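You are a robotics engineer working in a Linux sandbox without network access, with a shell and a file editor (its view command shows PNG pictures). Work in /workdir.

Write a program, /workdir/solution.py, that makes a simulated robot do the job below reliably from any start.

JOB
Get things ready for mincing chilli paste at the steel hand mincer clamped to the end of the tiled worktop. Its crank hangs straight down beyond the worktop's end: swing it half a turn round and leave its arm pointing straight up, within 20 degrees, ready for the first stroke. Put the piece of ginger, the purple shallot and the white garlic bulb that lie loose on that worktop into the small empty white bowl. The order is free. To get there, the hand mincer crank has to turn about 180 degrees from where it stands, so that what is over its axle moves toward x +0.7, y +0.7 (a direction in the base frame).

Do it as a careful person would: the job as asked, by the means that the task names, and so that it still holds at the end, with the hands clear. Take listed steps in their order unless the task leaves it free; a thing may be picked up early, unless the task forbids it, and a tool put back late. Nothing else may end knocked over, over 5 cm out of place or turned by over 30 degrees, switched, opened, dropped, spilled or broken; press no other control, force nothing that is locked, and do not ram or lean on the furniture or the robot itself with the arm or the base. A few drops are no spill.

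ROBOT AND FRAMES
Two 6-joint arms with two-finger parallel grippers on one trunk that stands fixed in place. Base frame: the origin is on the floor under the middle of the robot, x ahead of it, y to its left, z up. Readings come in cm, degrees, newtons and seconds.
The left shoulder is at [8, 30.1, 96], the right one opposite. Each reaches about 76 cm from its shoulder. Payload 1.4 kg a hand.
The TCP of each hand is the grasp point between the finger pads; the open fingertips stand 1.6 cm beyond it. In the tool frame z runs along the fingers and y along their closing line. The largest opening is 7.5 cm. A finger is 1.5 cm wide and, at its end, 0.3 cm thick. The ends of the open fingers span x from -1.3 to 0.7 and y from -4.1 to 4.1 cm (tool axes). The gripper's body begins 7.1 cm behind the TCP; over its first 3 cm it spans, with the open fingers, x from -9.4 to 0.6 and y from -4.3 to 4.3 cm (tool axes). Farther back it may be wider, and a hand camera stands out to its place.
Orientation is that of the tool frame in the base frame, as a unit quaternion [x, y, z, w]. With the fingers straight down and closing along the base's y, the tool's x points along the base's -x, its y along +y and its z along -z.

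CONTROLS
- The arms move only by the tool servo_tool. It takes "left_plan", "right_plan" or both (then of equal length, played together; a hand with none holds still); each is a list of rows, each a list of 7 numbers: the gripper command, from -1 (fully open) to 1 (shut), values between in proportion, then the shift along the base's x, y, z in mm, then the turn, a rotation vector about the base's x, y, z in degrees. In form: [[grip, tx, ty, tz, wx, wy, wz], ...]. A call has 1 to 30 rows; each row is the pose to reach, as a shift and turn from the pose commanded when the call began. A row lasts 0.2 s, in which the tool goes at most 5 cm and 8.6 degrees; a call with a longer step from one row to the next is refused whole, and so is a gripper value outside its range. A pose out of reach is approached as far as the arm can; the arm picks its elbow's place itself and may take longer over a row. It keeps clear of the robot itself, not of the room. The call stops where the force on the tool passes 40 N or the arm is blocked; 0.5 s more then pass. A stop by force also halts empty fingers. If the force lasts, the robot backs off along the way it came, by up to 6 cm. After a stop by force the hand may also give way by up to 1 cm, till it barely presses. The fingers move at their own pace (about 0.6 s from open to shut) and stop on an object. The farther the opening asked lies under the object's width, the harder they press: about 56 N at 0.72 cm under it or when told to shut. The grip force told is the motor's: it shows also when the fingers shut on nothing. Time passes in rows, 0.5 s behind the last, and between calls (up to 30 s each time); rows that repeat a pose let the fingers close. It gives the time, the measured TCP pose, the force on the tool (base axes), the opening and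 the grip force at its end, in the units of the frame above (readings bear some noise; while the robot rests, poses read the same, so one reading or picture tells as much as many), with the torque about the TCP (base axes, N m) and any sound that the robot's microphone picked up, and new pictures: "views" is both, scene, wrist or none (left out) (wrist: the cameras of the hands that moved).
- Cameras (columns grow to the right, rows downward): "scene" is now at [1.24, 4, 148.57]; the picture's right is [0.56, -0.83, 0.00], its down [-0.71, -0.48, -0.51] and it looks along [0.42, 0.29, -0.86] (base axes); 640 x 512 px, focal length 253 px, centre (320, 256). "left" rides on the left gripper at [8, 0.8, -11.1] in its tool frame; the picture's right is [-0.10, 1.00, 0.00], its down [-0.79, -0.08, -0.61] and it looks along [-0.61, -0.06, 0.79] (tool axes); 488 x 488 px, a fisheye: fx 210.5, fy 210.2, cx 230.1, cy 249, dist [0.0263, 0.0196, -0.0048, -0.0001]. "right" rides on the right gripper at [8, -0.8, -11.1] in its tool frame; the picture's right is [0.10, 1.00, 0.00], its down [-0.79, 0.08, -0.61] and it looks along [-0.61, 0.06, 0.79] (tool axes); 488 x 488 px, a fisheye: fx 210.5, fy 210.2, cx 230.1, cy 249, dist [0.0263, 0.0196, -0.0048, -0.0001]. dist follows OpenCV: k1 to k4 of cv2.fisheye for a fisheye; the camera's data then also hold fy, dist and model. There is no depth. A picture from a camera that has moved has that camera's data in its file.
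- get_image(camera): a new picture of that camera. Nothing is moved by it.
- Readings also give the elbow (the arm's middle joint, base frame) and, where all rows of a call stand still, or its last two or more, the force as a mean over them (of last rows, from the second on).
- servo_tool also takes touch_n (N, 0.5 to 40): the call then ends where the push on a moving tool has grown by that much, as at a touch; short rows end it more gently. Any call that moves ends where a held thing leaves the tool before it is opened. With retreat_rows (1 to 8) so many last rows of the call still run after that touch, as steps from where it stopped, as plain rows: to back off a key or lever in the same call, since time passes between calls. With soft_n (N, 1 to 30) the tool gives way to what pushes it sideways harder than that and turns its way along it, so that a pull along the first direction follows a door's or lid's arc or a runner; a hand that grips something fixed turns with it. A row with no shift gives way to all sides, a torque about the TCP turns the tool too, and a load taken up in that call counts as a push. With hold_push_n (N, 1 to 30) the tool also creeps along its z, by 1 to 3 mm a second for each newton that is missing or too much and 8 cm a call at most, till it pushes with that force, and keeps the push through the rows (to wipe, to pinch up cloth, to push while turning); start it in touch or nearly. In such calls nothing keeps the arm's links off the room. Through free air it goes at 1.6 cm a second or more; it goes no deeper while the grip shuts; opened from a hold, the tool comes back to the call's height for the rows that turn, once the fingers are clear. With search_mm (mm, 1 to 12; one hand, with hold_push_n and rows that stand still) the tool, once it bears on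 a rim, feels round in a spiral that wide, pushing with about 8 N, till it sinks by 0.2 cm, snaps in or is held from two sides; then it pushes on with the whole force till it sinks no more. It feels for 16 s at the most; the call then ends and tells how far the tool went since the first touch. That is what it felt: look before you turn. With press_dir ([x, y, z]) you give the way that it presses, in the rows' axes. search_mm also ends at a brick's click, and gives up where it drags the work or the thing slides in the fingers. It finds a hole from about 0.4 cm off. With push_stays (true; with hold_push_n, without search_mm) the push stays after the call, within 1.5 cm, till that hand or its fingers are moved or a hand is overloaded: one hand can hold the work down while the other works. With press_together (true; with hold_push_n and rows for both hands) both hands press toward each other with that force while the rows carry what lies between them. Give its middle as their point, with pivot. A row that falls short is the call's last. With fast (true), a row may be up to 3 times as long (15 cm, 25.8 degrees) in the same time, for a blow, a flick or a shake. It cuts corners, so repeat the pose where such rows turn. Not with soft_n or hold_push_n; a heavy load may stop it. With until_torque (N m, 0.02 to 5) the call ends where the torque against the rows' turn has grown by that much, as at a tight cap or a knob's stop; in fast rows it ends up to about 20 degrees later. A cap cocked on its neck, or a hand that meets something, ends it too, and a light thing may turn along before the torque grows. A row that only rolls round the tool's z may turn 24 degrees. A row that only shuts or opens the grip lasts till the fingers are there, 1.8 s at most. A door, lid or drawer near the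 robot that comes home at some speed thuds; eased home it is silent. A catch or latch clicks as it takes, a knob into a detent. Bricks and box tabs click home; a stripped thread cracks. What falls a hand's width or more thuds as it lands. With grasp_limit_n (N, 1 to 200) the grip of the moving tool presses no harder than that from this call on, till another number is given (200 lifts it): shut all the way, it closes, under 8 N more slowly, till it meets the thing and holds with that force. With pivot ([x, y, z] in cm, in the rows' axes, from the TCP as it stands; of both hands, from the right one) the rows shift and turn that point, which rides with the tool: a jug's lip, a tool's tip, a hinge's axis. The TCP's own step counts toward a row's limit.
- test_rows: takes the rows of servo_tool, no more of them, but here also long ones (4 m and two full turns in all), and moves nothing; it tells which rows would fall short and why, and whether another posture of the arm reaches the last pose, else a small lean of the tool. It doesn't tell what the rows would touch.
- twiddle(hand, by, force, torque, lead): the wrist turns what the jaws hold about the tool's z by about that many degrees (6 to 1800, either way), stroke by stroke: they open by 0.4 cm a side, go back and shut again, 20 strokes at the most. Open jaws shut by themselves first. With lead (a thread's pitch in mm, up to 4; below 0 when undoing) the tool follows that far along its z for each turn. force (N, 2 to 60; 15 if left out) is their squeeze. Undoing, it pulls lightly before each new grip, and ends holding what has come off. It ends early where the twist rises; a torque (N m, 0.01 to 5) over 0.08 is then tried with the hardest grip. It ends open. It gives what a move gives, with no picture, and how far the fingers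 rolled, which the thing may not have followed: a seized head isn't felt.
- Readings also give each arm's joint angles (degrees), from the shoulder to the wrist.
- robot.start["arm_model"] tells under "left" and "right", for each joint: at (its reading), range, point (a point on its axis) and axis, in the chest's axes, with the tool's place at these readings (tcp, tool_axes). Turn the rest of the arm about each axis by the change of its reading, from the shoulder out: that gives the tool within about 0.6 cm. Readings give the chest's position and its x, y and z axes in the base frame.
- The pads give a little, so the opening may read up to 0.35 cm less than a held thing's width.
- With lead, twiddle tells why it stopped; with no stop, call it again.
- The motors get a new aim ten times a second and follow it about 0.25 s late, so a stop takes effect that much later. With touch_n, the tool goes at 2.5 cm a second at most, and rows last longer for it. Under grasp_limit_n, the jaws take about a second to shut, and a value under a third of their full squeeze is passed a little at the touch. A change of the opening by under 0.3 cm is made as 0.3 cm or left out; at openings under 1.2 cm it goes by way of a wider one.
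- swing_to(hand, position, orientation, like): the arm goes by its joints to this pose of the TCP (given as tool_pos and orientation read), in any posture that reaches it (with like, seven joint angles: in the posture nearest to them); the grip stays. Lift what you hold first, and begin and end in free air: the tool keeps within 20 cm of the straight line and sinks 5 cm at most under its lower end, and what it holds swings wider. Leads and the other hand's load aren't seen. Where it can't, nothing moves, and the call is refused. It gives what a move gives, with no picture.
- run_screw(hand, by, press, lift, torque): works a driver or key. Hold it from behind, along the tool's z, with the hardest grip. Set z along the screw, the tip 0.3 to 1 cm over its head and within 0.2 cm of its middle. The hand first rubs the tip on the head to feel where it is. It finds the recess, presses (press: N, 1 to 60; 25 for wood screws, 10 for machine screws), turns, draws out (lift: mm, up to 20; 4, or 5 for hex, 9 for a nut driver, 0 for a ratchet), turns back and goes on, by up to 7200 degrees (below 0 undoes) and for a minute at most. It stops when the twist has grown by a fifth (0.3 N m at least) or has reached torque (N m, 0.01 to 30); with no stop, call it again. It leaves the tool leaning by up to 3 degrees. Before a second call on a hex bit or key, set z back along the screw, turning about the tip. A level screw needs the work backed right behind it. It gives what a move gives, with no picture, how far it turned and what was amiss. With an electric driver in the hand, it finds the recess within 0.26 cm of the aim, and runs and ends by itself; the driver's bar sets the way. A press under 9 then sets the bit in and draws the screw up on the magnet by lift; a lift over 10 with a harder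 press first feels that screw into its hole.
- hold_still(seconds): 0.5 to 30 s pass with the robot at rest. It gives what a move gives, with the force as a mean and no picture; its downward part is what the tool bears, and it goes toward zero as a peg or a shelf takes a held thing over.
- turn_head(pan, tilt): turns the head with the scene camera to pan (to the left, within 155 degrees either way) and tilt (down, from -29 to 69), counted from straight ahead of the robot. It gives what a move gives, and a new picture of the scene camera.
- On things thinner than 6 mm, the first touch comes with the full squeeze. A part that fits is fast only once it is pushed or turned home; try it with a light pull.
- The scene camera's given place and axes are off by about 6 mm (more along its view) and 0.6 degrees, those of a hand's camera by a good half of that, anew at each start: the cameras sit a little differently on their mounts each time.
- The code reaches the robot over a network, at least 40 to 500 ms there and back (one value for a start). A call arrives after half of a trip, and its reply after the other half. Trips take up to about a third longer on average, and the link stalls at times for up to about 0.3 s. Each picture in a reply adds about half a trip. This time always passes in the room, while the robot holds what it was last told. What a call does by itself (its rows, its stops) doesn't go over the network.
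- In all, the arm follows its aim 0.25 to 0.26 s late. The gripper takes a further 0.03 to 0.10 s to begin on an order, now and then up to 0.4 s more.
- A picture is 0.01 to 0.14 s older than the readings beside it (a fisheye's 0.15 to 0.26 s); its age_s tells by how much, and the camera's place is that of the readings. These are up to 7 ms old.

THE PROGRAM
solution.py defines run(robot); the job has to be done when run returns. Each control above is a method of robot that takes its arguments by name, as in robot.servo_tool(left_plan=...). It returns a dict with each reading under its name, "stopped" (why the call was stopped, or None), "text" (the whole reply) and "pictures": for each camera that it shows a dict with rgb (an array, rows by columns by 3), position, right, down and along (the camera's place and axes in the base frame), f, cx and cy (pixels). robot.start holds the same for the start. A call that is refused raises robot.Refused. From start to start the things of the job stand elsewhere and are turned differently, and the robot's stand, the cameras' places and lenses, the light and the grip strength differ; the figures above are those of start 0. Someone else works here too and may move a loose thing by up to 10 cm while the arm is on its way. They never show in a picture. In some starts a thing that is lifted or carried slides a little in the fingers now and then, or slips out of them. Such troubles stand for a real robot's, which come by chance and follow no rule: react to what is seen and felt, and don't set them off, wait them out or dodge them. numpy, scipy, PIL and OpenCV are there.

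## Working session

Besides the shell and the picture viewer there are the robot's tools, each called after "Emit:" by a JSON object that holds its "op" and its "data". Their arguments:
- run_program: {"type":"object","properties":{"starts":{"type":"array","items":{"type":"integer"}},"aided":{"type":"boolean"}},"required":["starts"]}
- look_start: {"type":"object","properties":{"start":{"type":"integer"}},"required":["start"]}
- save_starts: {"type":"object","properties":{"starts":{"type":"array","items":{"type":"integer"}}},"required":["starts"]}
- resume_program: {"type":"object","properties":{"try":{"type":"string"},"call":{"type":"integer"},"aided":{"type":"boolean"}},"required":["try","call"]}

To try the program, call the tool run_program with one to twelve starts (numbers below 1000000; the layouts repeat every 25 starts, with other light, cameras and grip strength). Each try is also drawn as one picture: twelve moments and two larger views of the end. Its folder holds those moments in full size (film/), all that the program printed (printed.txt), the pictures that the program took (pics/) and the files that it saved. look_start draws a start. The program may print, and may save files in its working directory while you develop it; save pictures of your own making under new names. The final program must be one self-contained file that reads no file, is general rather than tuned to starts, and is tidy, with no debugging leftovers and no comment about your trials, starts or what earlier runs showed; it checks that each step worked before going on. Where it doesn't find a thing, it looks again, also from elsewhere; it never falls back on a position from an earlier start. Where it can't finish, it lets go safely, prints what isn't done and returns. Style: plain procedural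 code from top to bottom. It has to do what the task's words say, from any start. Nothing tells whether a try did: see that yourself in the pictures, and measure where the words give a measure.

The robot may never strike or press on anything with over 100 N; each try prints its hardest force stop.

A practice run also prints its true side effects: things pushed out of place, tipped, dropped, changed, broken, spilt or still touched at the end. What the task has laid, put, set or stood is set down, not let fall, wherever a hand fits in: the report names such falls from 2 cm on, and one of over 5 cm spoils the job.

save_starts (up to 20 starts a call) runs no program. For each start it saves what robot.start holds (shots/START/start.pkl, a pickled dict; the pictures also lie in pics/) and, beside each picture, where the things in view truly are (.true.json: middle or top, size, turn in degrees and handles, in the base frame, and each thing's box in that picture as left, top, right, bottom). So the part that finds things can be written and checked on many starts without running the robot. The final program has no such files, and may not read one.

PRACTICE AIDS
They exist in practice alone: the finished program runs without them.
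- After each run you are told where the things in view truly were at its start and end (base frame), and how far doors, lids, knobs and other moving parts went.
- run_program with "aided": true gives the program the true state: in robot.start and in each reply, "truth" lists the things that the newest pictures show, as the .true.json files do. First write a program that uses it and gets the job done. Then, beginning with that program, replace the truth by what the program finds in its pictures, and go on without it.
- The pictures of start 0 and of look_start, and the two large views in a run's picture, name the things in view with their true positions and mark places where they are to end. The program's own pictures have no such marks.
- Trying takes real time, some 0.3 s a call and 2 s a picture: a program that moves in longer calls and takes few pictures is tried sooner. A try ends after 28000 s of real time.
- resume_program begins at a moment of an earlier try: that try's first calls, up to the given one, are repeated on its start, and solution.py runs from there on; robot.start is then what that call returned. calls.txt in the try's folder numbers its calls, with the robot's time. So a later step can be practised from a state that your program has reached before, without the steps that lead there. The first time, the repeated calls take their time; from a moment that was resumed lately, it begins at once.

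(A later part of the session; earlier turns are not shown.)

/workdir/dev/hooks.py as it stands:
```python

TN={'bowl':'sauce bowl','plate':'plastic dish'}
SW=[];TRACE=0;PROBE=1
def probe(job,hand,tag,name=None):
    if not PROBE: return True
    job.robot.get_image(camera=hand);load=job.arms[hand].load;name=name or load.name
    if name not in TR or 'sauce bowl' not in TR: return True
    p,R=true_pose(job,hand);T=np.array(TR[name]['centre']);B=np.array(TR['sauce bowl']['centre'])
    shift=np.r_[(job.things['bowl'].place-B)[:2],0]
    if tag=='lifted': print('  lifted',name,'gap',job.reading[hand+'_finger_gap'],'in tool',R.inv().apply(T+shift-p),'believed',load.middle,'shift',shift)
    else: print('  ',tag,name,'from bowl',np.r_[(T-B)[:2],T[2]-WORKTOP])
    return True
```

```bash
cd /workdir; ls; cat b.sh; wc -l src/*.py dev/hooks.py dev/harness.py; cat src/p1_arm.py
```

```text
__pycache__
b.sh
build.sh
dev
pics
runs
shots
solution.py
src
start0
#!/bin/bash
cd /workdir; ./build.sh src/p1_arm.py src/p2_sight.py src/p3_look.py src/p4_fetch.py src/p5_crank.py src/p6_main.py dev/hooks.py dev/harness.py
  134 src/p1_arm.py
  428 src/p2_sight.py
  161 src/p3_look.py
  297 src/p4_fetch.py
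  144 src/p5_crank.py
  112 src/p6_main.py
   12 dev/hooks.py
   34 dev/harness.py
 1322 total
"""Put the ginger, the garlic and the shallot into the white bowl and swing the mincer's crank up.

Lengths are in cm, angles in degrees, places in the base frame.
"""
from types import SimpleNamespace

import cv2
import numpy as np
from scipy.optimize import least_squares
from scipy.spatial.transform import Rotation, Slerp

UP = np.array([0.0, 0.0, 1.0])
FINGERS_DOWN = Rotation.from_quat([0, 1, 0, 0])

# The arms. Joints are counted as heading, shoulder, elbow, wrist pitch, wrist yaw and roll.
ARM_BASE = {"left": np.array([6.0, 30.0, 96.0]), "right": np.array([6.0, -30.0, 96.0])}
SHOULDER_OUT, UPPER_ARM, FOREARM, WRIST_LINK, ELBOW_STRAIGHT = 2.0, 26.4, 25.22, 7.4, 13.75
WRIST_IN_TOOL = np.array([-4.39, 0.0, -16.62])
JOINT_LOW = np.array([-85.0, -80.0, 42.0, -84.0, -80.0, -114.0])
JOINT_HIGH = np.array([85.0, 110.0, 165.0, 84.0, 80.0, 114.0])
JOINT_STIFFNESS = np.array([80.0, 80.0, 80.0, 11.0, 10.0, 9.0])  # N m per radian
FULL_GAP = 7.5


# ---------------------------------------------------------------- kinematics

def hand_turn(heading, lean=0.0, roll=0.0, side=0.0):
    """Tool orientation: fingers down, rolled, leaning toward the heading and tipped sideways."""
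    heading, lean, roll, side = np.broadcast_arrays(heading, lean, roll, side)
    tipped = Rotation.from_euler("ZXY", np.stack([heading, side, -lean], -1), degrees=True)
    return tipped * FINGERS_DOWN * Rotation.from_rotvec(roll[..., None] * UP, degrees=True)


def tool_pose(hand, joints):
    """TCP and orientation for one set of joint angles, or for many."""
    heading, shoulder, elbow, wrist, yaw, roll = np.radians(joints).T
    forearm, pitch = shoulder + elbow - np.radians(ELBOW_STRAIGHT), shoulder + elbow + wrist
    out = SHOULDER_OUT + UPPER_ARM * np.sin(shoulder) + FOREARM * np.sin(forearm) + WRIST_LINK * np.sin(pitch)
    rise = UPPER_ARM * np.cos(shoulder) + FOREARM * np.cos(forearm) + WRIST_LINK * np.cos(pitch)
    turn = Rotation.from_rotvec(heading[..., None] * UP) * Rotation.from_euler("YXZ", np.stack([pitch, yaw, roll], -1))
    centre = ARM_BASE[hand] + np.stack([out * np.cos(heading), out * np.sin(heading), rise], -1)
    return centre - turn.apply(WRIST_IN_TOOL), turn


def joints_for(hand, place, turn):
    """Joint angles for one pose, or for many. A pose out of reach gives a straight elbow."""
    x, y, rise = (place + turn.apply(WRIST_IN_TOOL) - ARM_BASE[hand]).T
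    heading = np.arctan2(y, x)
    pitch, yaw, roll = (Rotation.from_rotvec(-heading[..., None] * UP) * turn).as_euler("YXZ").T
    pitch = pitch % (2 * np.pi)
    out = np.hypot(x, y) - SHOULDER_OUT - WRIST_LINK * np.sin(pitch)
    rise = rise - WRIST_LINK * np.cos(pitch)
    bend = np.arccos(np.clip((out ** 2 + rise ** 2 - UPPER_ARM ** 2 - FOREARM ** 2) / (2 * UPPER_ARM * FOREARM), -1, 1))
    shoulder = np.arctan2(out, rise) - np.arctan2(FOREARM * np.sin(bend), UPPER_ARM + FOREARM * np.cos(bend))
    elbow = bend + np.radians(ELBOW_STRAIGHT)
    return np.degrees(np.stack([heading, shoulder, elbow, pitch - shoulder - elbow, yaw, roll], -1))


def read_joints(job, hand):
    """The joint angles that go with the latest reading of the tool's pose."""
    turn = Rotation.from_quat(job.reading[hand + "_orientation"])
    return joints_for(hand, np.array(job.reading[hand + "_tool_pos"]), turn)


def true_pose(job, hand):
    """Where the tool is, with the joints' calibrated offsets added to the reading."""
    return tool_pose(hand, read_joints(job, hand) + job.arms[hand].offsets)


def motor_joints(job, hand, place, turn):
    """What the motors must read for the tool to be truly at this pose."""
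    return joints_for(hand, place, turn) - job.arms[hand].offsets


def joint_margin(joints):
    """Degrees left to the nearest limit of the working range."""
    return np.minimum(joints - JOINT_LOW, JOINT_HIGH - joints).min(-1)


# ---------------------------------------------------------------- motion

def play(job, hand, waypoints, pace=2.5, rest=0, **options):
    """Send the arm through motor joint angles, at pace cm a row. Tells whether it ran to the end."""
    arm = job.arms[hand]
    corners = np.vstack([arm.aim, waypoints])
    places, turns = tool_pose(hand, corners)
    rows_needed = np.maximum(np.linalg.norm(np.diff(places, axis=0), axis=1) / pace,
                             np.abs(np.diff(corners, axis=0)).max(1) / (2.4 * pace))
    rows_needed = np.maximum(rows_needed, np.degrees((turns[1:] * turns[:-1].inv()).magnitude()) / (2.4 * pace))
    along = np.r_[0, np.cumsum(rows_needed + 1e-6)]
    stations = np.linspace(0, along[-1], int(along[-1]) + 2)[1:]
    stations = np.r_[stations, [along[-1]] * rest]
    path = np.stack([np.interp(stations, along, column) for column in corners.T], -1)
    grip = 1 - 2 * arm.gap / FULL_GAP
    for part in np.array_split(path, (len(path) + 24) // 25):
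        origin, origin_turn = tool_pose(hand, arm.aim)
        places, turns = tool_pose(hand, part)
        rows = np.c_[np.full(len(part), grip), 10 * (places - origin), (turns * origin_turn.inv()).as_rotvec(degrees=True)]
        job.reading = job.robot.servo_tool(**{hand + "_plan": rows.tolist()}, views="none", **options)
        if job.reading["stopped"] or "out of reach" in job.reading["text"]:
            arm.aim = read_joints(job, hand)
            return False
        arm.aim = part[-1]
    return True


def move_straight(job, hand, place, turn, pace=1.5):
    """Move the tool along a straight line to a true pose."""
    arm = job.arms[hand]
    start, start_turn = tool_pose(hand, arm.aim + arm.offsets)
    share = np.linspace(0, 1, 9)[1:]
    turns = Slerp([0, 1], Rotation.concatenate([start_turn, turn]))(share)
    return play(job, hand, motor_joints(job, hand, start + share[:, None] * (place - start), turns), pace)


def settle(job, hand, place, turn, within=0.2, most=1.5):
    """Take up what the soft joints fall short of a true pose, aiming at most so far past it. Tells whether it is near."""
    arm = job.arms[hand]
    for _ in range(4):
        miss = place - true_pose(job, hand)[0]
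        if np.linalg.norm(miss) < within:
            break
        lead = np.clip(tool_pose(hand, arm.aim + arm.offsets)[0] + 0.8 * miss - place, -most, most)
        if not play(job, hand, [motor_joints(job, hand, place + lead, turn)], pace=0.4):
            return False
    return np.linalg.norm(true_pose(job, hand)[0] - place) < 0.9


def set_gap(job, hand, gap, **options):
    """Open or shut the fingers while the arm stands, and tell the gap that they come to."""
    arm = job.arms[hand]
    arm.gap = float(np.clip(gap, 0, FULL_GAP))
    play(job, hand, [arm.aim], rest=3, **options)
    return job.reading[hand + "_finger_gap"]
```

```bash
cd /workdir; cat src/p4_fetch.py
```

```text
# ---------------------------------------------------------------- into the bowl

TIP_CLEARANCE = {"ginger": 0.45, "garlic": 0.8, "shallot": 0.5}
SQUEEZE = 20
OPENING = {"ginger": 6.8, "garlic": FULL_GAP, "shallot": 6.2}
SIGHT_LINE = np.array([[6.0, 0.0, -7.5], [4.0, 0.0, -4.5], [2.5, 0.0, -2.5]])
# The bowl's inside: heights over the worktop at these distances from its axis.
BOWL_INSIDE = [0.0, 2.0, 3.0, 4.0, 4.8, 5.3, 5.6], [0.8, 0.9, 1.3, 2.2, 3.5, 4.7, 5.6]


def clearance(job, points, but):
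    """For each set of points, the least distance to all that stands on the worktop but one thing."""
    level = points[..., 2] - WORKTOP
    room = np.full(level.shape, 10.0)
    if job.clutter is not None:
        corner, distances = job.clutter
        column, row = np.moveaxis(np.clip((points[..., :2] - corner) / 0.5, 0, len(distances) - 1).astype(int), -1, 0)
        room = np.maximum(distances[row, column], level - 3)
    for name, thing in job.things.items():
        if name != but:
            kind = KINDS[name]
            away = (points - thing.place)[..., :2]
            if kind.length:
                away -= np.clip(away @ thing.axis[:2], -kind.length / 2, kind.length / 2)[..., None] * thing.axis[:2]
            room = np.minimum(room, np.maximum(np.linalg.norm(away, axis=-1) - kind.radius, level - kind.height))
    return room.min(-1)


def raised(points, places, turns):
    """These poses, straight up at the height where all of the points pass over the bowl."""
    return places + np.maximum(SAFE_LEVEL - carried(points, places, turns)[..., 2].min(1), 0)[:, None] * UP


def posture_cost(job, hand, places, turns, points):
    """What speaks against coming straight down to each pose: joints near their limits, the camera near the worktop."""
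    margin = np.minimum(joint_margin(motor_joints(job, hand, places, turns)),
                        joint_margin(motor_joints(job, hand, raised(points, places, turns), turns)))
    camera = carried(hand_parts(0)[3], places, turns)[..., 2].min(1) - WORKTOP
    return (np.maximum(10 - margin, 0) / 8) ** 2 + np.maximum(4 - camera, 0) ** 2 + 100 * (margin < 0)


def grasp_places(job, name, turns):
    """The TCP's places for taking a thing as deep as the worktop allows, and where along the fingers it then lies."""
    axes = turns.as_matrix()
    across = -0.35 + 0.6 * np.maximum(-axes[:, 2, 0], 0)
    places = job.things[name].place - across[:, None] * axes[:, :, 0]
    tips = box_points([-0.6, 0.65], np.array([-1, 1]) * (OPENING[name] / 2 + 0.2), 1.6)
    depth = np.maximum(WORKTOP + TIP_CLEARANCE[name] - carried(tips, places, turns)[..., 2].min(1), 0) / -axes[:, 2, 2]
    return places - depth[:, None] * axes[:, :, 2], depth


def plan_grasp(job, hand, name, rather=None):
    """The best way for a hand to take a thing, staying with an orientation that it would rather keep."""
    axis = job.things[name].axis
    along = 0 if axis is None else np.degrees(np.arctan2(axis[1], axis[0]))
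    headings = np.arange(0, 360, 12) if axis is None else np.add.outer([0, 180], np.arange(-24, 25, 6)).ravel()
    heading, lean, side = box_points(along + headings, [-24, -16, -8, 0, 8, 16, 24, 31, 38], [-15, -10, -5, 0, 5, 10, 15]).T
    turns = hand_turn(heading, lean, 0, side)
    if rather is not None:
        turns = Rotation.concatenate([turns, rather])
    axes = turns.as_matrix()
    places, depth = grasp_places(job, name, turns)
    points = np.vstack([*hand_parts(OPENING[name]), SIGHT_LINE])
    room = clearance(job, carried(points, places, turns), name)
    cost = (posture_cost(job, hand, places, turns, points) + 1.5 * np.maximum(2 - room, 0) ** 2 + 30 * (room < 0.2)
            + (axes[:, 2, 0] / 0.5) ** 2 + (axes[:, 2, 1] / 0.2) ** 2 + (np.maximum(depth - 0.7, 0) / 0.35) ** 2)
    if axis is not None:
        cost += (axes[:, :, 1] @ axis / 0.2) ** 2
    if rather is not None:
        cost += (turns * rather.inv()).magnitude() * 2
    best = cost.argmin()
    return SimpleNamespace(cost=cost[best], place=places[best], turn=turns[best], room=room[best], depth=depth[best],
                           above=raised(points, places, turns)[best])


def held_shape(job, name, place, turn):
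    """A thing's middle, its axis and points on it in the frame of a tool that has shut on it."""
    thing = job.things[name]
    middle = turn.inv().apply(thing.place - place) * [1, 0, 1]
    axis = None if thing.axis is None else unit(turn.inv().apply(thing.axis) * [1, 0.5, 1])
    return SimpleNamespace(name=name, middle=middle, axis=axis, points=thing_points(name, middle, axis))


def bowl_floor(job, points, margin):
    """The height of the bowl and of what lies in it under these points, or within a margin of them."""
    bowl = job.things["bowl"].place * [1, 1, 0]
    out = np.linalg.norm((points - bowl)[..., :2], axis=-1)
    floor = WORKTOP + np.interp(out + margin, *BOWL_INSIDE) * (out < 7.5 + margin)
    for content in job.in_bowl.values():
        for middle, radius in content.balls:
            cap = radius ** 2 - np.sum((points - bowl - middle)[..., :2] ** 2, -1)
            floor = np.where(cap > 0, np.maximum(floor, middle[2] + np.sqrt(np.abs(cap))), floor)
    return floor


def plan_release(job, hand, load, gap, rather=None):
    """The pose in which a hand sets its load down lowest in the bowl and can open and draw back there."""
    bowl = job.things["bowl"].place
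    toward = bowl - ARM_BASE[hand]
    heading, lean, roll = box_points(np.degrees(np.arctan2(toward[1], toward[0])) + np.array([-30, 0, 30]),
                                     np.arange(0, 64, 7), np.arange(-130, 131, 20)).T
    turns = hand_turn(heading, lean, roll + heading - heading.mean())
    if rather is not None:
        turns = Rotation.concatenate([turns, rather])
    fingers = np.vstack(hand_parts(gap + 1.0))
    places = bowl - 2.5 * UP - turns.apply(load.middle)
    cost = posture_cost(job, hand, places, turns, np.vstack([fingers, load.points]))
    cost += (1 + turns.as_matrix()[:, 2, 2]) + (turns.as_matrix()[:, 2, 1] / 0.6) ** 2
    if load.axis is not None:
        cost += (turns.apply(load.axis)[:, 2] / 0.3) ** 2
    if rather is not None:
        cost += 2 * np.sqrt((turns * rather.inv()).magnitude())
    fit = np.argsort(cost)[:60]
    rings = [0.7] if load.axis is not None else [1.2, 1.8, 2.4, 3.0]
    spots = [[0, 0, 0]] + [[far * np.cos(at), far * np.sin(at), 0] for far in rings for at in np.arange(12) * np.pi / 6]
    each = np.repeat(fit, len(spots))
    places, turns, cost = places[each] + np.tile(spots, (len(fit), 1)), turns[each], cost[each]
    hand_points = carried(np.vstack([fingers, fingers - 3 * UP]), places, turns)
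    load_points = carried(load.points, places, turns)
    rest = (bowl_floor(job, load_points, 0) - load_points[..., 2]).max(1) - 0.2
    rise = np.maximum((bowl_floor(job, hand_points, 0.6) - hand_points[..., 2]).max(1), rest) + 0.2
    places = places + rise[:, None] * UP
    above = raised(np.vstack([fingers, load.points]), places, turns)
    room = clearance(job, hand_points + rise[:, None, None] * UP, "bowl")
    margin = np.minimum(*[joint_margin(motor_joints(job, hand, at, turns)) for at in (places, above)])
    cost += rise + 1.7 * rest + 2 * np.maximum(rise - rest - 1.6, 0) ** 2 + np.maximum(1.5 - room, 0) ** 2
    cost += 30 * (room < 0.2) + np.maximum(3 - margin, 0) + 100 * (margin < 0)
    best = cost.argmin()
    return SimpleNamespace(cost=cost[best], place=places[best], turn=turns[best], above=above[best], fall=(rise - rest)[best])


def choose_hand(job, name):
    """The hand that can best take a thing and set it into the bowl."""
    costs = {}
    for hand, arm in job.arms.items():
        grasp = plan_grasp(job, hand, name)
        release = plan_release(job, hand, held_shape(job, name, grasp.place, grasp.turn), 2 * KINDS[name].radius)
        costs[hand] = grasp.cost + release.cost
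        print("  plan", name, hand, "%.1f %.1f room %.1f depth %.2f fall %.1f" % (grasp.cost, release.cost, grasp.room, grasp.depth, release.fall), joints_for(hand, grasp.place, grasp.turn).round(), joints_for(hand, release.place, release.turn).round())  #DBG
    return min(costs, key=costs.get)


def rise_clear(job, hand):
    """Take the hand, with what it holds, straight up over everything."""
    place, turn = true_pose(job, hand)
    above = raised(tool_points(job.arms[hand]), place[None], Rotation.concatenate([turn]))[0]
    return move_straight(job, hand, above + 0.5 * UP, turn)


def close_in(job, hand, name):
    """Bring the open fingers round a thing, looking on the way. Tells whether they got there."""
    job.arms[hand].gap = OPENING[name]
    grasp = plan_grasp(job, hand, name)
    for _ in range(4):
        if grasp.cost > 60 or not travel(job, hand, grasp.above, grasp.turn) or name not in look(job, hand)[1]:
            return False
        before, grasp = grasp, plan_grasp(job, hand, name, grasp.turn)
        if np.linalg.norm(grasp.place - before.place) < 2 and (grasp.turn * before.turn.inv()).magnitude() < 0.3:
            break
    if grasp.cost > 60:
        return False
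    place, turn, turns = grasp.place, grasp.turn, Rotation.concatenate([grasp.turn])
    if not travel(job, hand, grasp.above, turn):
        return False
    for height in (KINDS[name].height, 0):
        if not move_straight(job, hand, place + height * UP, turn) or not (height or settle(job, hand, place, turn)):
            return False
        if name not in look(job, hand)[1]:
            return height == 0 and not is_gone(job.views[-1], name, job.things[name].place)
        before, place = place, grasp_places(job, name, turns)[0][0]
        print("  near", name, height, "shift", place - before, "off", true_pose(job, hand)[0] - place, "landmark", job.marks[job.things[name].mark].place - job.things[name].place)  #DBG
        room = clearance(job, carried(tool_points(job.arms[hand]), place[None], turns), name)[0]
        if np.linalg.norm(place - before) > 2 or room < min(grasp.room - 0.5, 0.2):
            return False
    return settle(job, hand, place, turn, within=0.3)


def shut_on(job, hand, name):
    """Shut the fingers on a thing, and again a little higher where a fingertip catches on the worktop's edge."""
    for _ in range(3):
        place, turn = true_pose(job, hand)
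        if set_gap(job, hand, 0, grasp_limit_n=SQUEEZE) < 2 * KINDS[name].radius + 1.3:
            job.arms[hand].load = held_shape(job, name, place, turn)
            return
        print("  CAUGHT", name)  #DBG
        set_gap(job, hand, OPENING[name])
        settle(job, hand, place + 0.4 * UP, turn)


def holds(job, hand):
    """Whether a load is between the fingers."""
    load = job.arms[hand].load
    if load is None or "left the tool" in job.reading["text"]:
        return False
    return job.reading[hand + "_finger_gap"] > KINDS[load.name].radius and job.reading[hand + "_grasp_force"] > 3


def see_bowl(job, hand, release):
    """Make sure of the bowl's place before going down into it, looking from ever farther off."""
    back = release.turn.apply([-3.0, 0, -3.0])
    for view_from in (release.above + back, release.above + 2 * back + 3 * UP, release.above + 10 * UP - [8, 0, 0]):
        if not travel(job, hand, view_from, release.turn) or not holds(job, hand):
            return False
        if "bowl" in look(job, hand)[1]:
            return True
    return False


def let_go(job, hand):
    """Open just enough to leave the load where it is, and draw back from it."""
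    arm = job.arms[hand]
    set_gap(job, hand, job.reading[hand + "_finger_gap"] + 1.1)
    arm.load = None
    place, turn = true_pose(job, hand)
    move_straight(job, hand, place - 3 * turn.apply(UP), turn, pace=1.0)
    rise_clear(job, hand)


def note_in_bowl(job, name, middle, axis, seen):
    """Keep where a thing lies in the bowl, as balls placed from the bowl's axis, and whether it was seen there."""
    kind = KINDS[name]
    middle = middle - job.things["bowl"].place * [1, 1, 0]
    stations = [(-0.55, 0.55), (-0.28, 0.72), (0, 0.85), (0.28, 0.72), (0.55, 0.55)] if kind.length else [(0, 0.85)]
    balls = [(middle if axis is None else middle + at * kind.length * axis, size * kind.radius) for at, size in stations]
    job.in_bowl[name] = SimpleNamespace(balls=balls, seen=seen)
    job.things.pop(name, None)


def check_bowl(job, hand, release):
    """Look from over the bowl at where its contents have come to lie."""
    job.arms[hand].gap = FULL_GAP
    travel(job, hand, release.above + release.turn.apply([-3.0, 0, -3.0]), release.turn)
    view = look(job, hand)[0]
    for name in list(job.in_bowl):
        sight = spot_in_bowl(job, view, name)
        print("    bowl", name, view.score, view.info, None if sight is None else (sight.place - job.things["bowl"].place))  #DBG
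        if sight is not None:
            note_in_bowl(job, name, sight.place, sight.axis, seen=True)


def set_into_bowl(job, hand):
    """Carry the load over the bowl, lower it in and let go. Tells whether it was let go there."""
    load, gap = job.arms[hand].load, job.reading[hand + "_finger_gap"]
    release = plan_release(job, hand, load, gap)
    for _ in range(4):
        if release.cost > 60 or not see_bowl(job, hand, release):
            return False
        before, release = release, plan_release(job, hand, load, gap, release.turn)
        if np.linalg.norm(release.place - before.place) < 4 and (release.turn * before.turn.inv()).magnitude() < 0.4:
            break
    print("  release %.1f fall %.1f" % (release.cost, release.fall), release.place + release.turn.apply(load.middle) - job.things["bowl"].place)  #DBG
    if release.cost > 60 or not travel(job, hand, release.above, release.turn):
        return False
    if move_straight(job, hand, release.place, release.turn, pace=1.0):
        settle(job, hand, release.place, release.turn, within=0.35, most=1.0)
    if not holds(job, hand) or np.linalg.norm(true_pose(job, hand)[0] - release.place) > 1.8:
        return False
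    probe(job, hand, "down")  #DBG
    let_go(job, hand)
    middle = release.place + release.turn.apply(load.middle) - release.fall * UP
    note_in_bowl(job, load.name, middle, None if load.axis is None else release.turn.apply(load.axis), seen=False)
    check_bowl(job, hand, release)
    probe(job, hand, "after", load.name)  #DBG
    return True


def fetch(job, name):
    """Take a thing from the worktop and set it into the bowl. Tells whether every step went well."""
    hand = choose_hand(job, name)
    arm = job.arms[hand]
    ready_arm(job, hand)
    if not close_in(job, hand, name):
        rise_clear(job, hand)
        return False
    place, turn = true_pose(job, hand)
    shut_on(job, hand, name)
    if holds(job, hand):
        del job.things[name]
        if rise_clear(job, hand) and holds(job, hand) and probe(job, hand, "lifted") and set_into_bowl(job, hand):
            return True
    if holds(job, hand):
        put_back(job, hand, place, turn)
    else:
        arm.load = None
        set_gap(job, hand, job.reading[hand + "_finger_gap"] + 1.5)
        rise_clear(job, hand)
    return False


def put_back(job, hand, place, turn):
    """Set the load down again where it was taken from."""
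    rise_clear(job, hand)
    travel(job, hand, raised(tool_points(job.arms[hand]), place[None], Rotation.concatenate([turn]))[0], turn)
    move_straight(job, hand, place, turn, pace=1.0)
    let_go(job, hand)
```

```bash
cd /workdir; cat src/p5_crank.py src/p6_main.py dev/hooks.py dev/harness.py
```

```text
# ---------------------------------------------------------------- the crank

CRANK_RADIUS = 11.0
CRANK_TURN = hand_turn(45, 70, -90)
CRANK_SQUEEZE = 6
GRIP_IN_TOOL = np.array([-0.8, 0.0, -2.6])
MOST_LEAD = 8.0  # cm by which the command may run ahead of the soft arm


def crank_arm(angle):
    """From the axle to the wooden grip. The angle is 0 when it hangs and grows as it swings up on the near side."""
    angle = np.radians(angle)
    return -CRANK_RADIUS * (np.multiply.outer(np.sin(angle), TO_WALL) + np.multiply.outer(np.cos(angle), UP))


def spot_grip(job, view, place, reach):
    """Look for the crank's wooden grip, which lies level along the axle, beyond all that is on the worktop."""
    edge = max((thing.place @ OFF_END for thing in job.things.values()), default=-np.inf)
    sight = spot(view, "grip", place, reach, lambda points: points @ OFF_END > edge + 4)
    return sight if sight is not None and abs(sight.axis @ OFF_END) > 0.85 else None


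def crank_views(job):
    """Views of the crank with the hands clear of it, one after another: the head's, then the left hand's."""
    park(job, "right")
    travel(job, "left", [29, -2, 98], hand_turn(-45, 15))
    yield head_view(job, 35, 50)
    for place in ([42, 36, 106], [48, 30, 104]):
        travel(job, "left", place, hand_turn(40, 45))
        yield take_view(job, "left")


def find_axle(job):
    """Find the hanging grip, and give the place on the axle over it, or None."""
    for view in crank_views(job):
        calibrate(job)
        sight = spot_grip(job, view, np.array([58.0, 52.0, WORKTOP + KINDS["grip"].level]), 20)
        if sight is not None:
            return sight.place - crank_arm(0)
    return None


def see_crank_angle(job, axle):
    """The crank's angle as it is seen with the hands clear, or None."""
    for view in crank_views(job):
        calibrate(job)
        for rest in (180, 0):
            sight = spot_grip(job, view, axle + crank_arm(rest), 8)
            if sight is not None:
                angles = rest + np.arange(-40, 31)
                misses = np.cross(axle + crank_arm(angles) - view.place, view.turn.apply(sight.ray))
                return angles[np.linalg.norm(misses, axis=1).argmin()]
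    return None


def before_grip(place, distance):
    """The TCP's place when the hand is this far short of holding a grip there."""
    return place - CRANK_TURN.apply(GRIP_IN_TOOL + distance * UP)


def take_grip(job, place):
    """Close in on the grip, crossing the rays to it from view to view, and take hold. Tells whether it is held."""
    if not travel(job, "left", before_grip(place, 18) + 6 * UP, CRANK_TURN):
        return False
    weights, weighted, count = np.eye(3) / 2.0 ** 2, place / 2.0 ** 2, 0
    for distance, rise in ((18, 6), (13, -2), (7, 0)):
        if distance < 10 and not count:
            return False
        aim = before_grip(place, distance) + rise * UP
        if not move_straight(job, "left", aim, CRANK_TURN):
            return False
        view = take_view(job, "left")
        calibrate(job)
        sight = spot_grip(job, view, place, 5)
        if sight is not None:
            ray = view.turn.apply(sight.ray)
            across = (np.eye(3) - np.outer(ray, ray)) / (0.012 * np.linalg.norm(place - view.place)) ** 2
            weights, weighted, count = weights + across, weighted + across @ view.place, count + 1
            place = np.linalg.solve(weights, weighted)
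        print("  grip", distance, sight is not None, view.info, (place - TR["hand mincer crank"]["handles"][0]) @ ROOM_AXES.T)  #DBG
    aim = before_grip(place, 0)
    if count < 2 or not move_straight(job, "left", aim, CRANK_TURN) or not settle(job, "left", aim, CRANK_TURN, 0.3):
        return False
    return 1.7 < set_gap(job, "left", 0, grasp_limit_n=CRANK_SQUEEZE) < 3.2


def held_grip(job):
    place, turn = true_pose(job, "left")
    return place + turn.apply(GRIP_IN_TOOL)


def yielding(joints, force):
    """By how much the left arm's soft joints give when the tool pushes with this force, and the tool with them."""
    place = tool_pose("left", joints)[0]
    levers = (tool_pose("left", joints + 0.1 * np.eye(6))[0] - place) / np.radians(0.1)
    give = levers @ force / 100 / JOINT_STIFFNESS
    return np.degrees(give), give @ levers


def swing_crank(job, angle, goal):
    """Swing the held grip round the axle, pushing along the arc as hard as it takes. Gives the angle reached.

    The grip rolls along the fingers as it turns, so the middle of the hand's circle is tracked on the way.
    """
    arm = job.arms["left"]
    axle, doubt = held_grip(job) - crank_arm(angle), 0.1 ** 2 * np.eye(3)
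    fingers = CRANK_TURN.apply(UP)
    way, push = np.sign(goal - angle), 2.0
    for _ in range(40):
        left = way * (goal - angle)
        if left < 1.5:
            break
        steps = angle + way * np.minimum([4, 8], left)
        joints = joints_for("left", before_grip(axle + crank_arm(steps), 0), CRANK_TURN)
        along = way * unit(crank_arm(steps[-1] + 90))
        give, shift = yielding(joints[-1], along)
        push = min(push, MOST_LEAD / np.linalg.norm(shift))
        play(job, "left", joints + push * give - arm.offsets, pace=1.0)
        if job.reading["left_finger_gap"] < 1.2:
            break
        spoke = held_grip(job) - axle
        spoke -= (spoke @ OFF_END) * OFF_END
        outward = unit(spoke)
        doubt += 0.12 ** 2 * np.outer(fingers, fingers) + 0.02 ** 2 * np.eye(3)
        gain = doubt @ outward / (outward @ doubt @ outward + 0.05 ** 2)
        doubt -= np.outer(gain, outward @ doubt)
        step = gain * (np.linalg.norm(spoke) - CRANK_RADIUS)
        axle, spoke = axle + step, spoke - step
        angle = (np.degrees(np.arctan2(-spoke @ TO_WALL, -spoke @ UP)) + 90) % 360 - 90
        if TRACE: job.robot.get_image(camera="left")  #DBG
        SW.append("%.0f(%.0f):%.1f/%.1f" % (angle, TR["hand mincer crank"]["now"], push, (axle - TR["hand mincer crank"]["handles"][0]) @ TO_WALL + crank_arm(TR["hand mincer crank"]["now"]) @ TO_WALL))  #DBG
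        short = np.radians(way * (steps[-1] - angle)) * CRANK_RADIUS
        push = np.clip(push + np.clip(0.6 * short / (shift @ along), -2.5, 2), -3, 14)
    play(job, "left", [read_joints(job, "left")], pace=1.0)
    return angle


def leave_grip(job):
    """Open the hand and draw it straight back from the grip."""
    set_gap(job, "left", FULL_GAP)
    place, turn = true_pose(job, "left")
    move_straight(job, "left", place - 11 * turn.apply(UP), turn)


# ---------------------------------------------------------------- the job

def begin(robot):
    """All that the program keeps while it works."""
    job = SimpleNamespace(robot=robot, reading=robot.start, arms={}, views=[], marks=[], things={}, in_bowl={},
                          clutter=None, errors={camera: np.zeros(12) for camera in ERROR_SPREAD})
    for hand in ARM_BASE:
        place, turn = told_camera(robot.start["pictures"][hand])
        to_tool = Rotation.from_quat(robot.start[hand + "_orientation"]).inv()
        job.arms[hand] = SimpleNamespace(
            aim=read_joints(job, hand), offsets=np.zeros(6), gap=FULL_GAP, load=None, calibrated=False,
            mount=to_tool.apply(place - robot.start[hand + "_tool_pos"]), mount_turn=to_tool * turn, brightest=0, tips=[])
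    return job


def unaccounted(job):
    """The bowl if it hasn't been found, and the things that are known neither on the worktop nor in the bowl."""
    return [name for name in ("bowl", *LOOSE) if name not in job.things and name not in job.in_bowl]


def take_stock(job, view, found):
    """Search a view for what hasn't been found yet: the dishes first, then the things on the worktop and in the bowl."""
    for name in [name for name in ("bowl", "plate", *LOOSE) if name not in found]:
        if name in LOOSE and "bowl" not in found:
            return
        outside = spot_anywhere(job, view, name)
        dbg = view.score, view.info  #DBG
        inside = spot_in_bowl(job, view, name) if name in LOOSE else None
        print("    stock", name, "out", *dbg, outside is not None, "in", view.score, view.info, inside is not None)  #DBG
        if inside is not None and (outside is None or inside.score > outside.score + 0.1):
            note_in_bowl(job, name, inside.place, inside.axis, seen=True)
            found.add(name)
        elif outside is not None:
            note_sight(job, view, name, outside)
            job.in_bowl.pop(name, None)
            found.add(name)


def survey(job):
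    """Find the bowl and the loose things anew: with the head, and what that doesn't show with the hands."""
    for hand in job.arms:
        park(job, hand)
    found = {name for name, content in job.in_bowl.items() if content.seen}
    for pan, tilt in HEAD_AIMS:
        view = head_view(job, pan, tilt)
        calibrate(job)
        take_stock(job, view, found)
        job.things = {name: thing for name, thing in job.things.items() if name in found}
        if job.clutter is None and not unaccounted(job):
            map_clutter(job, view)
        if not unaccounted(job):
            return
    for hand in job.arms:
        ready_arm(job, hand)
        for view in survey_views(job, hand, job.things["bowl"].place if "bowl" in job.things else WITHIN_REACH[0]):
            follow_things(job, view)
            calibrate(job)
            take_stock(job, view, found)
        if not unaccounted(job):
            return


def fill_bowl(job):
    """Fetch the loose things till a fresh look shows none of them on the worktop."""
    for _ in range(8):
        survey(job)
        left_out = [name for name in LOOSE if name in job.things]
        print("survey", job.reading["clock"], list(job.things), list(job.in_bowl))  #DBG
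        if not left_out or "bowl" not in job.things:
            return
        for name in left_out:
            if not fetch(job, name):
                print("FETCH FAILED", name)  #DBG
                break


def raise_crank(job):
    """Swing the crank up, and again if it doesn't stay there. Tells whether it is seen to stand up."""
    axle = find_axle(job)
    if axle is None:
        return False
    angle, goal = 0, 182
    for _ in range(5):
        ready_arm(job, "left")
        reached = angle
        if take_grip(job, axle + crank_arm(angle)):
            reached = swing_crank(job, angle, goal)
        leave_grip(job)
        angle = see_crank_angle(job, axle)
        print("crank", round(reached, 1), "seen", angle, "true", TR["hand mincer crank"]["now"], *SW)  #DBG
        if angle is None:
            return False
        if abs(angle - 180) <= 15:
            return True
        if reached > 170 and abs(angle) < 90:
            # A crank that has fallen swings through and comes to rest on the side that it fell from.
            goal += 6 * np.sign(angle)
    return False


def run(robot):
    job = begin(robot)
    fill_bowl(job)
    crank_up = raise_crank(job)
    park(job, "left")
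    for name in LOOSE:
        if name not in job.in_bowl:
            print(f"Not done: the {name} is not in the bowl.")
    if not crank_up:
        print("Not done: the crank is not seen to point up.")

TN={'bowl':'sauce bowl','plate':'plastic dish'}
SW=[];TRACE=0;PROBE=1
def probe(job,hand,tag,name=None):
    if not PROBE: return True
    job.robot.get_image(camera=hand);load=job.arms[hand].load;name=name or load.name
    if name not in TR or 'sauce bowl' not in TR: return True
    p,R=true_pose(job,hand);T=np.array(TR[name]['centre']);B=np.array(TR['sauce bowl']['centre'])
    shift=np.r_[(job.things['bowl'].place-B)[:2],0]
    if tag=='lifted': print('  lifted',name,'gap',job.reading[hand+'_finger_gap'],'in tool',R.inv().apply(T+shift-p),'believed',load.middle,'shift',shift)
    else: print('  ',tag,name,'from bowl',np.r_[(T-B)[:2],T[2]-WORKTOP])
    return True


# ======================= dev harness (not part of the final program)
import pickle, traceback
import builtins
OUT = open('dbg.txt', 'w')
def print(*a):
    builtins.print(*a, file=OUT, flush=True)
    if str(a[0]).startswith(('Not', 'STOP', 'FETCH', 'Trace', 'Stopped')): builtins.print(*a)
LOG = []
TR = {}
TAG = ['']
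class Spy:
    def __init__(self, robot):
        self.r = robot; self.start = robot.start; self.Refused = robot.Refused; self.keep('start', {}, robot.start)
    def keep(self, name, kw, r):
        for t in r.get('truth') or []: TR[t['name']] = t
        LOG.append(dict(call=name, kw=kw, tag=TAG[0], r=dict(r), TR=dict(TR)))
        if 'out of reach' in r.get('text', ''): print('STOP-REACH', len(LOG) - 1, [l for l in r['text'].split('\n') if 'out of reach' in l])
        if r.get('stopped'): print('STOPPED', len(LOG) - 1, name, r['stopped'])
    def __getattr__(self, name):
        f = getattr(self.r, name)
        def g(*a, **kw):
            r = f(*a, **kw); self.keep(name, kw, r); return r
        return g
np.set_printoptions(suppress=True, linewidth=200, precision=2, legacy='1.25')
_run = run
def run(robot):
    try:
        _run(Spy(robot))
    except Exception:
        print(traceback.format_exc())
    finally:
        pickle.dump(LOG, open('log.pkl', 'wb'))
```

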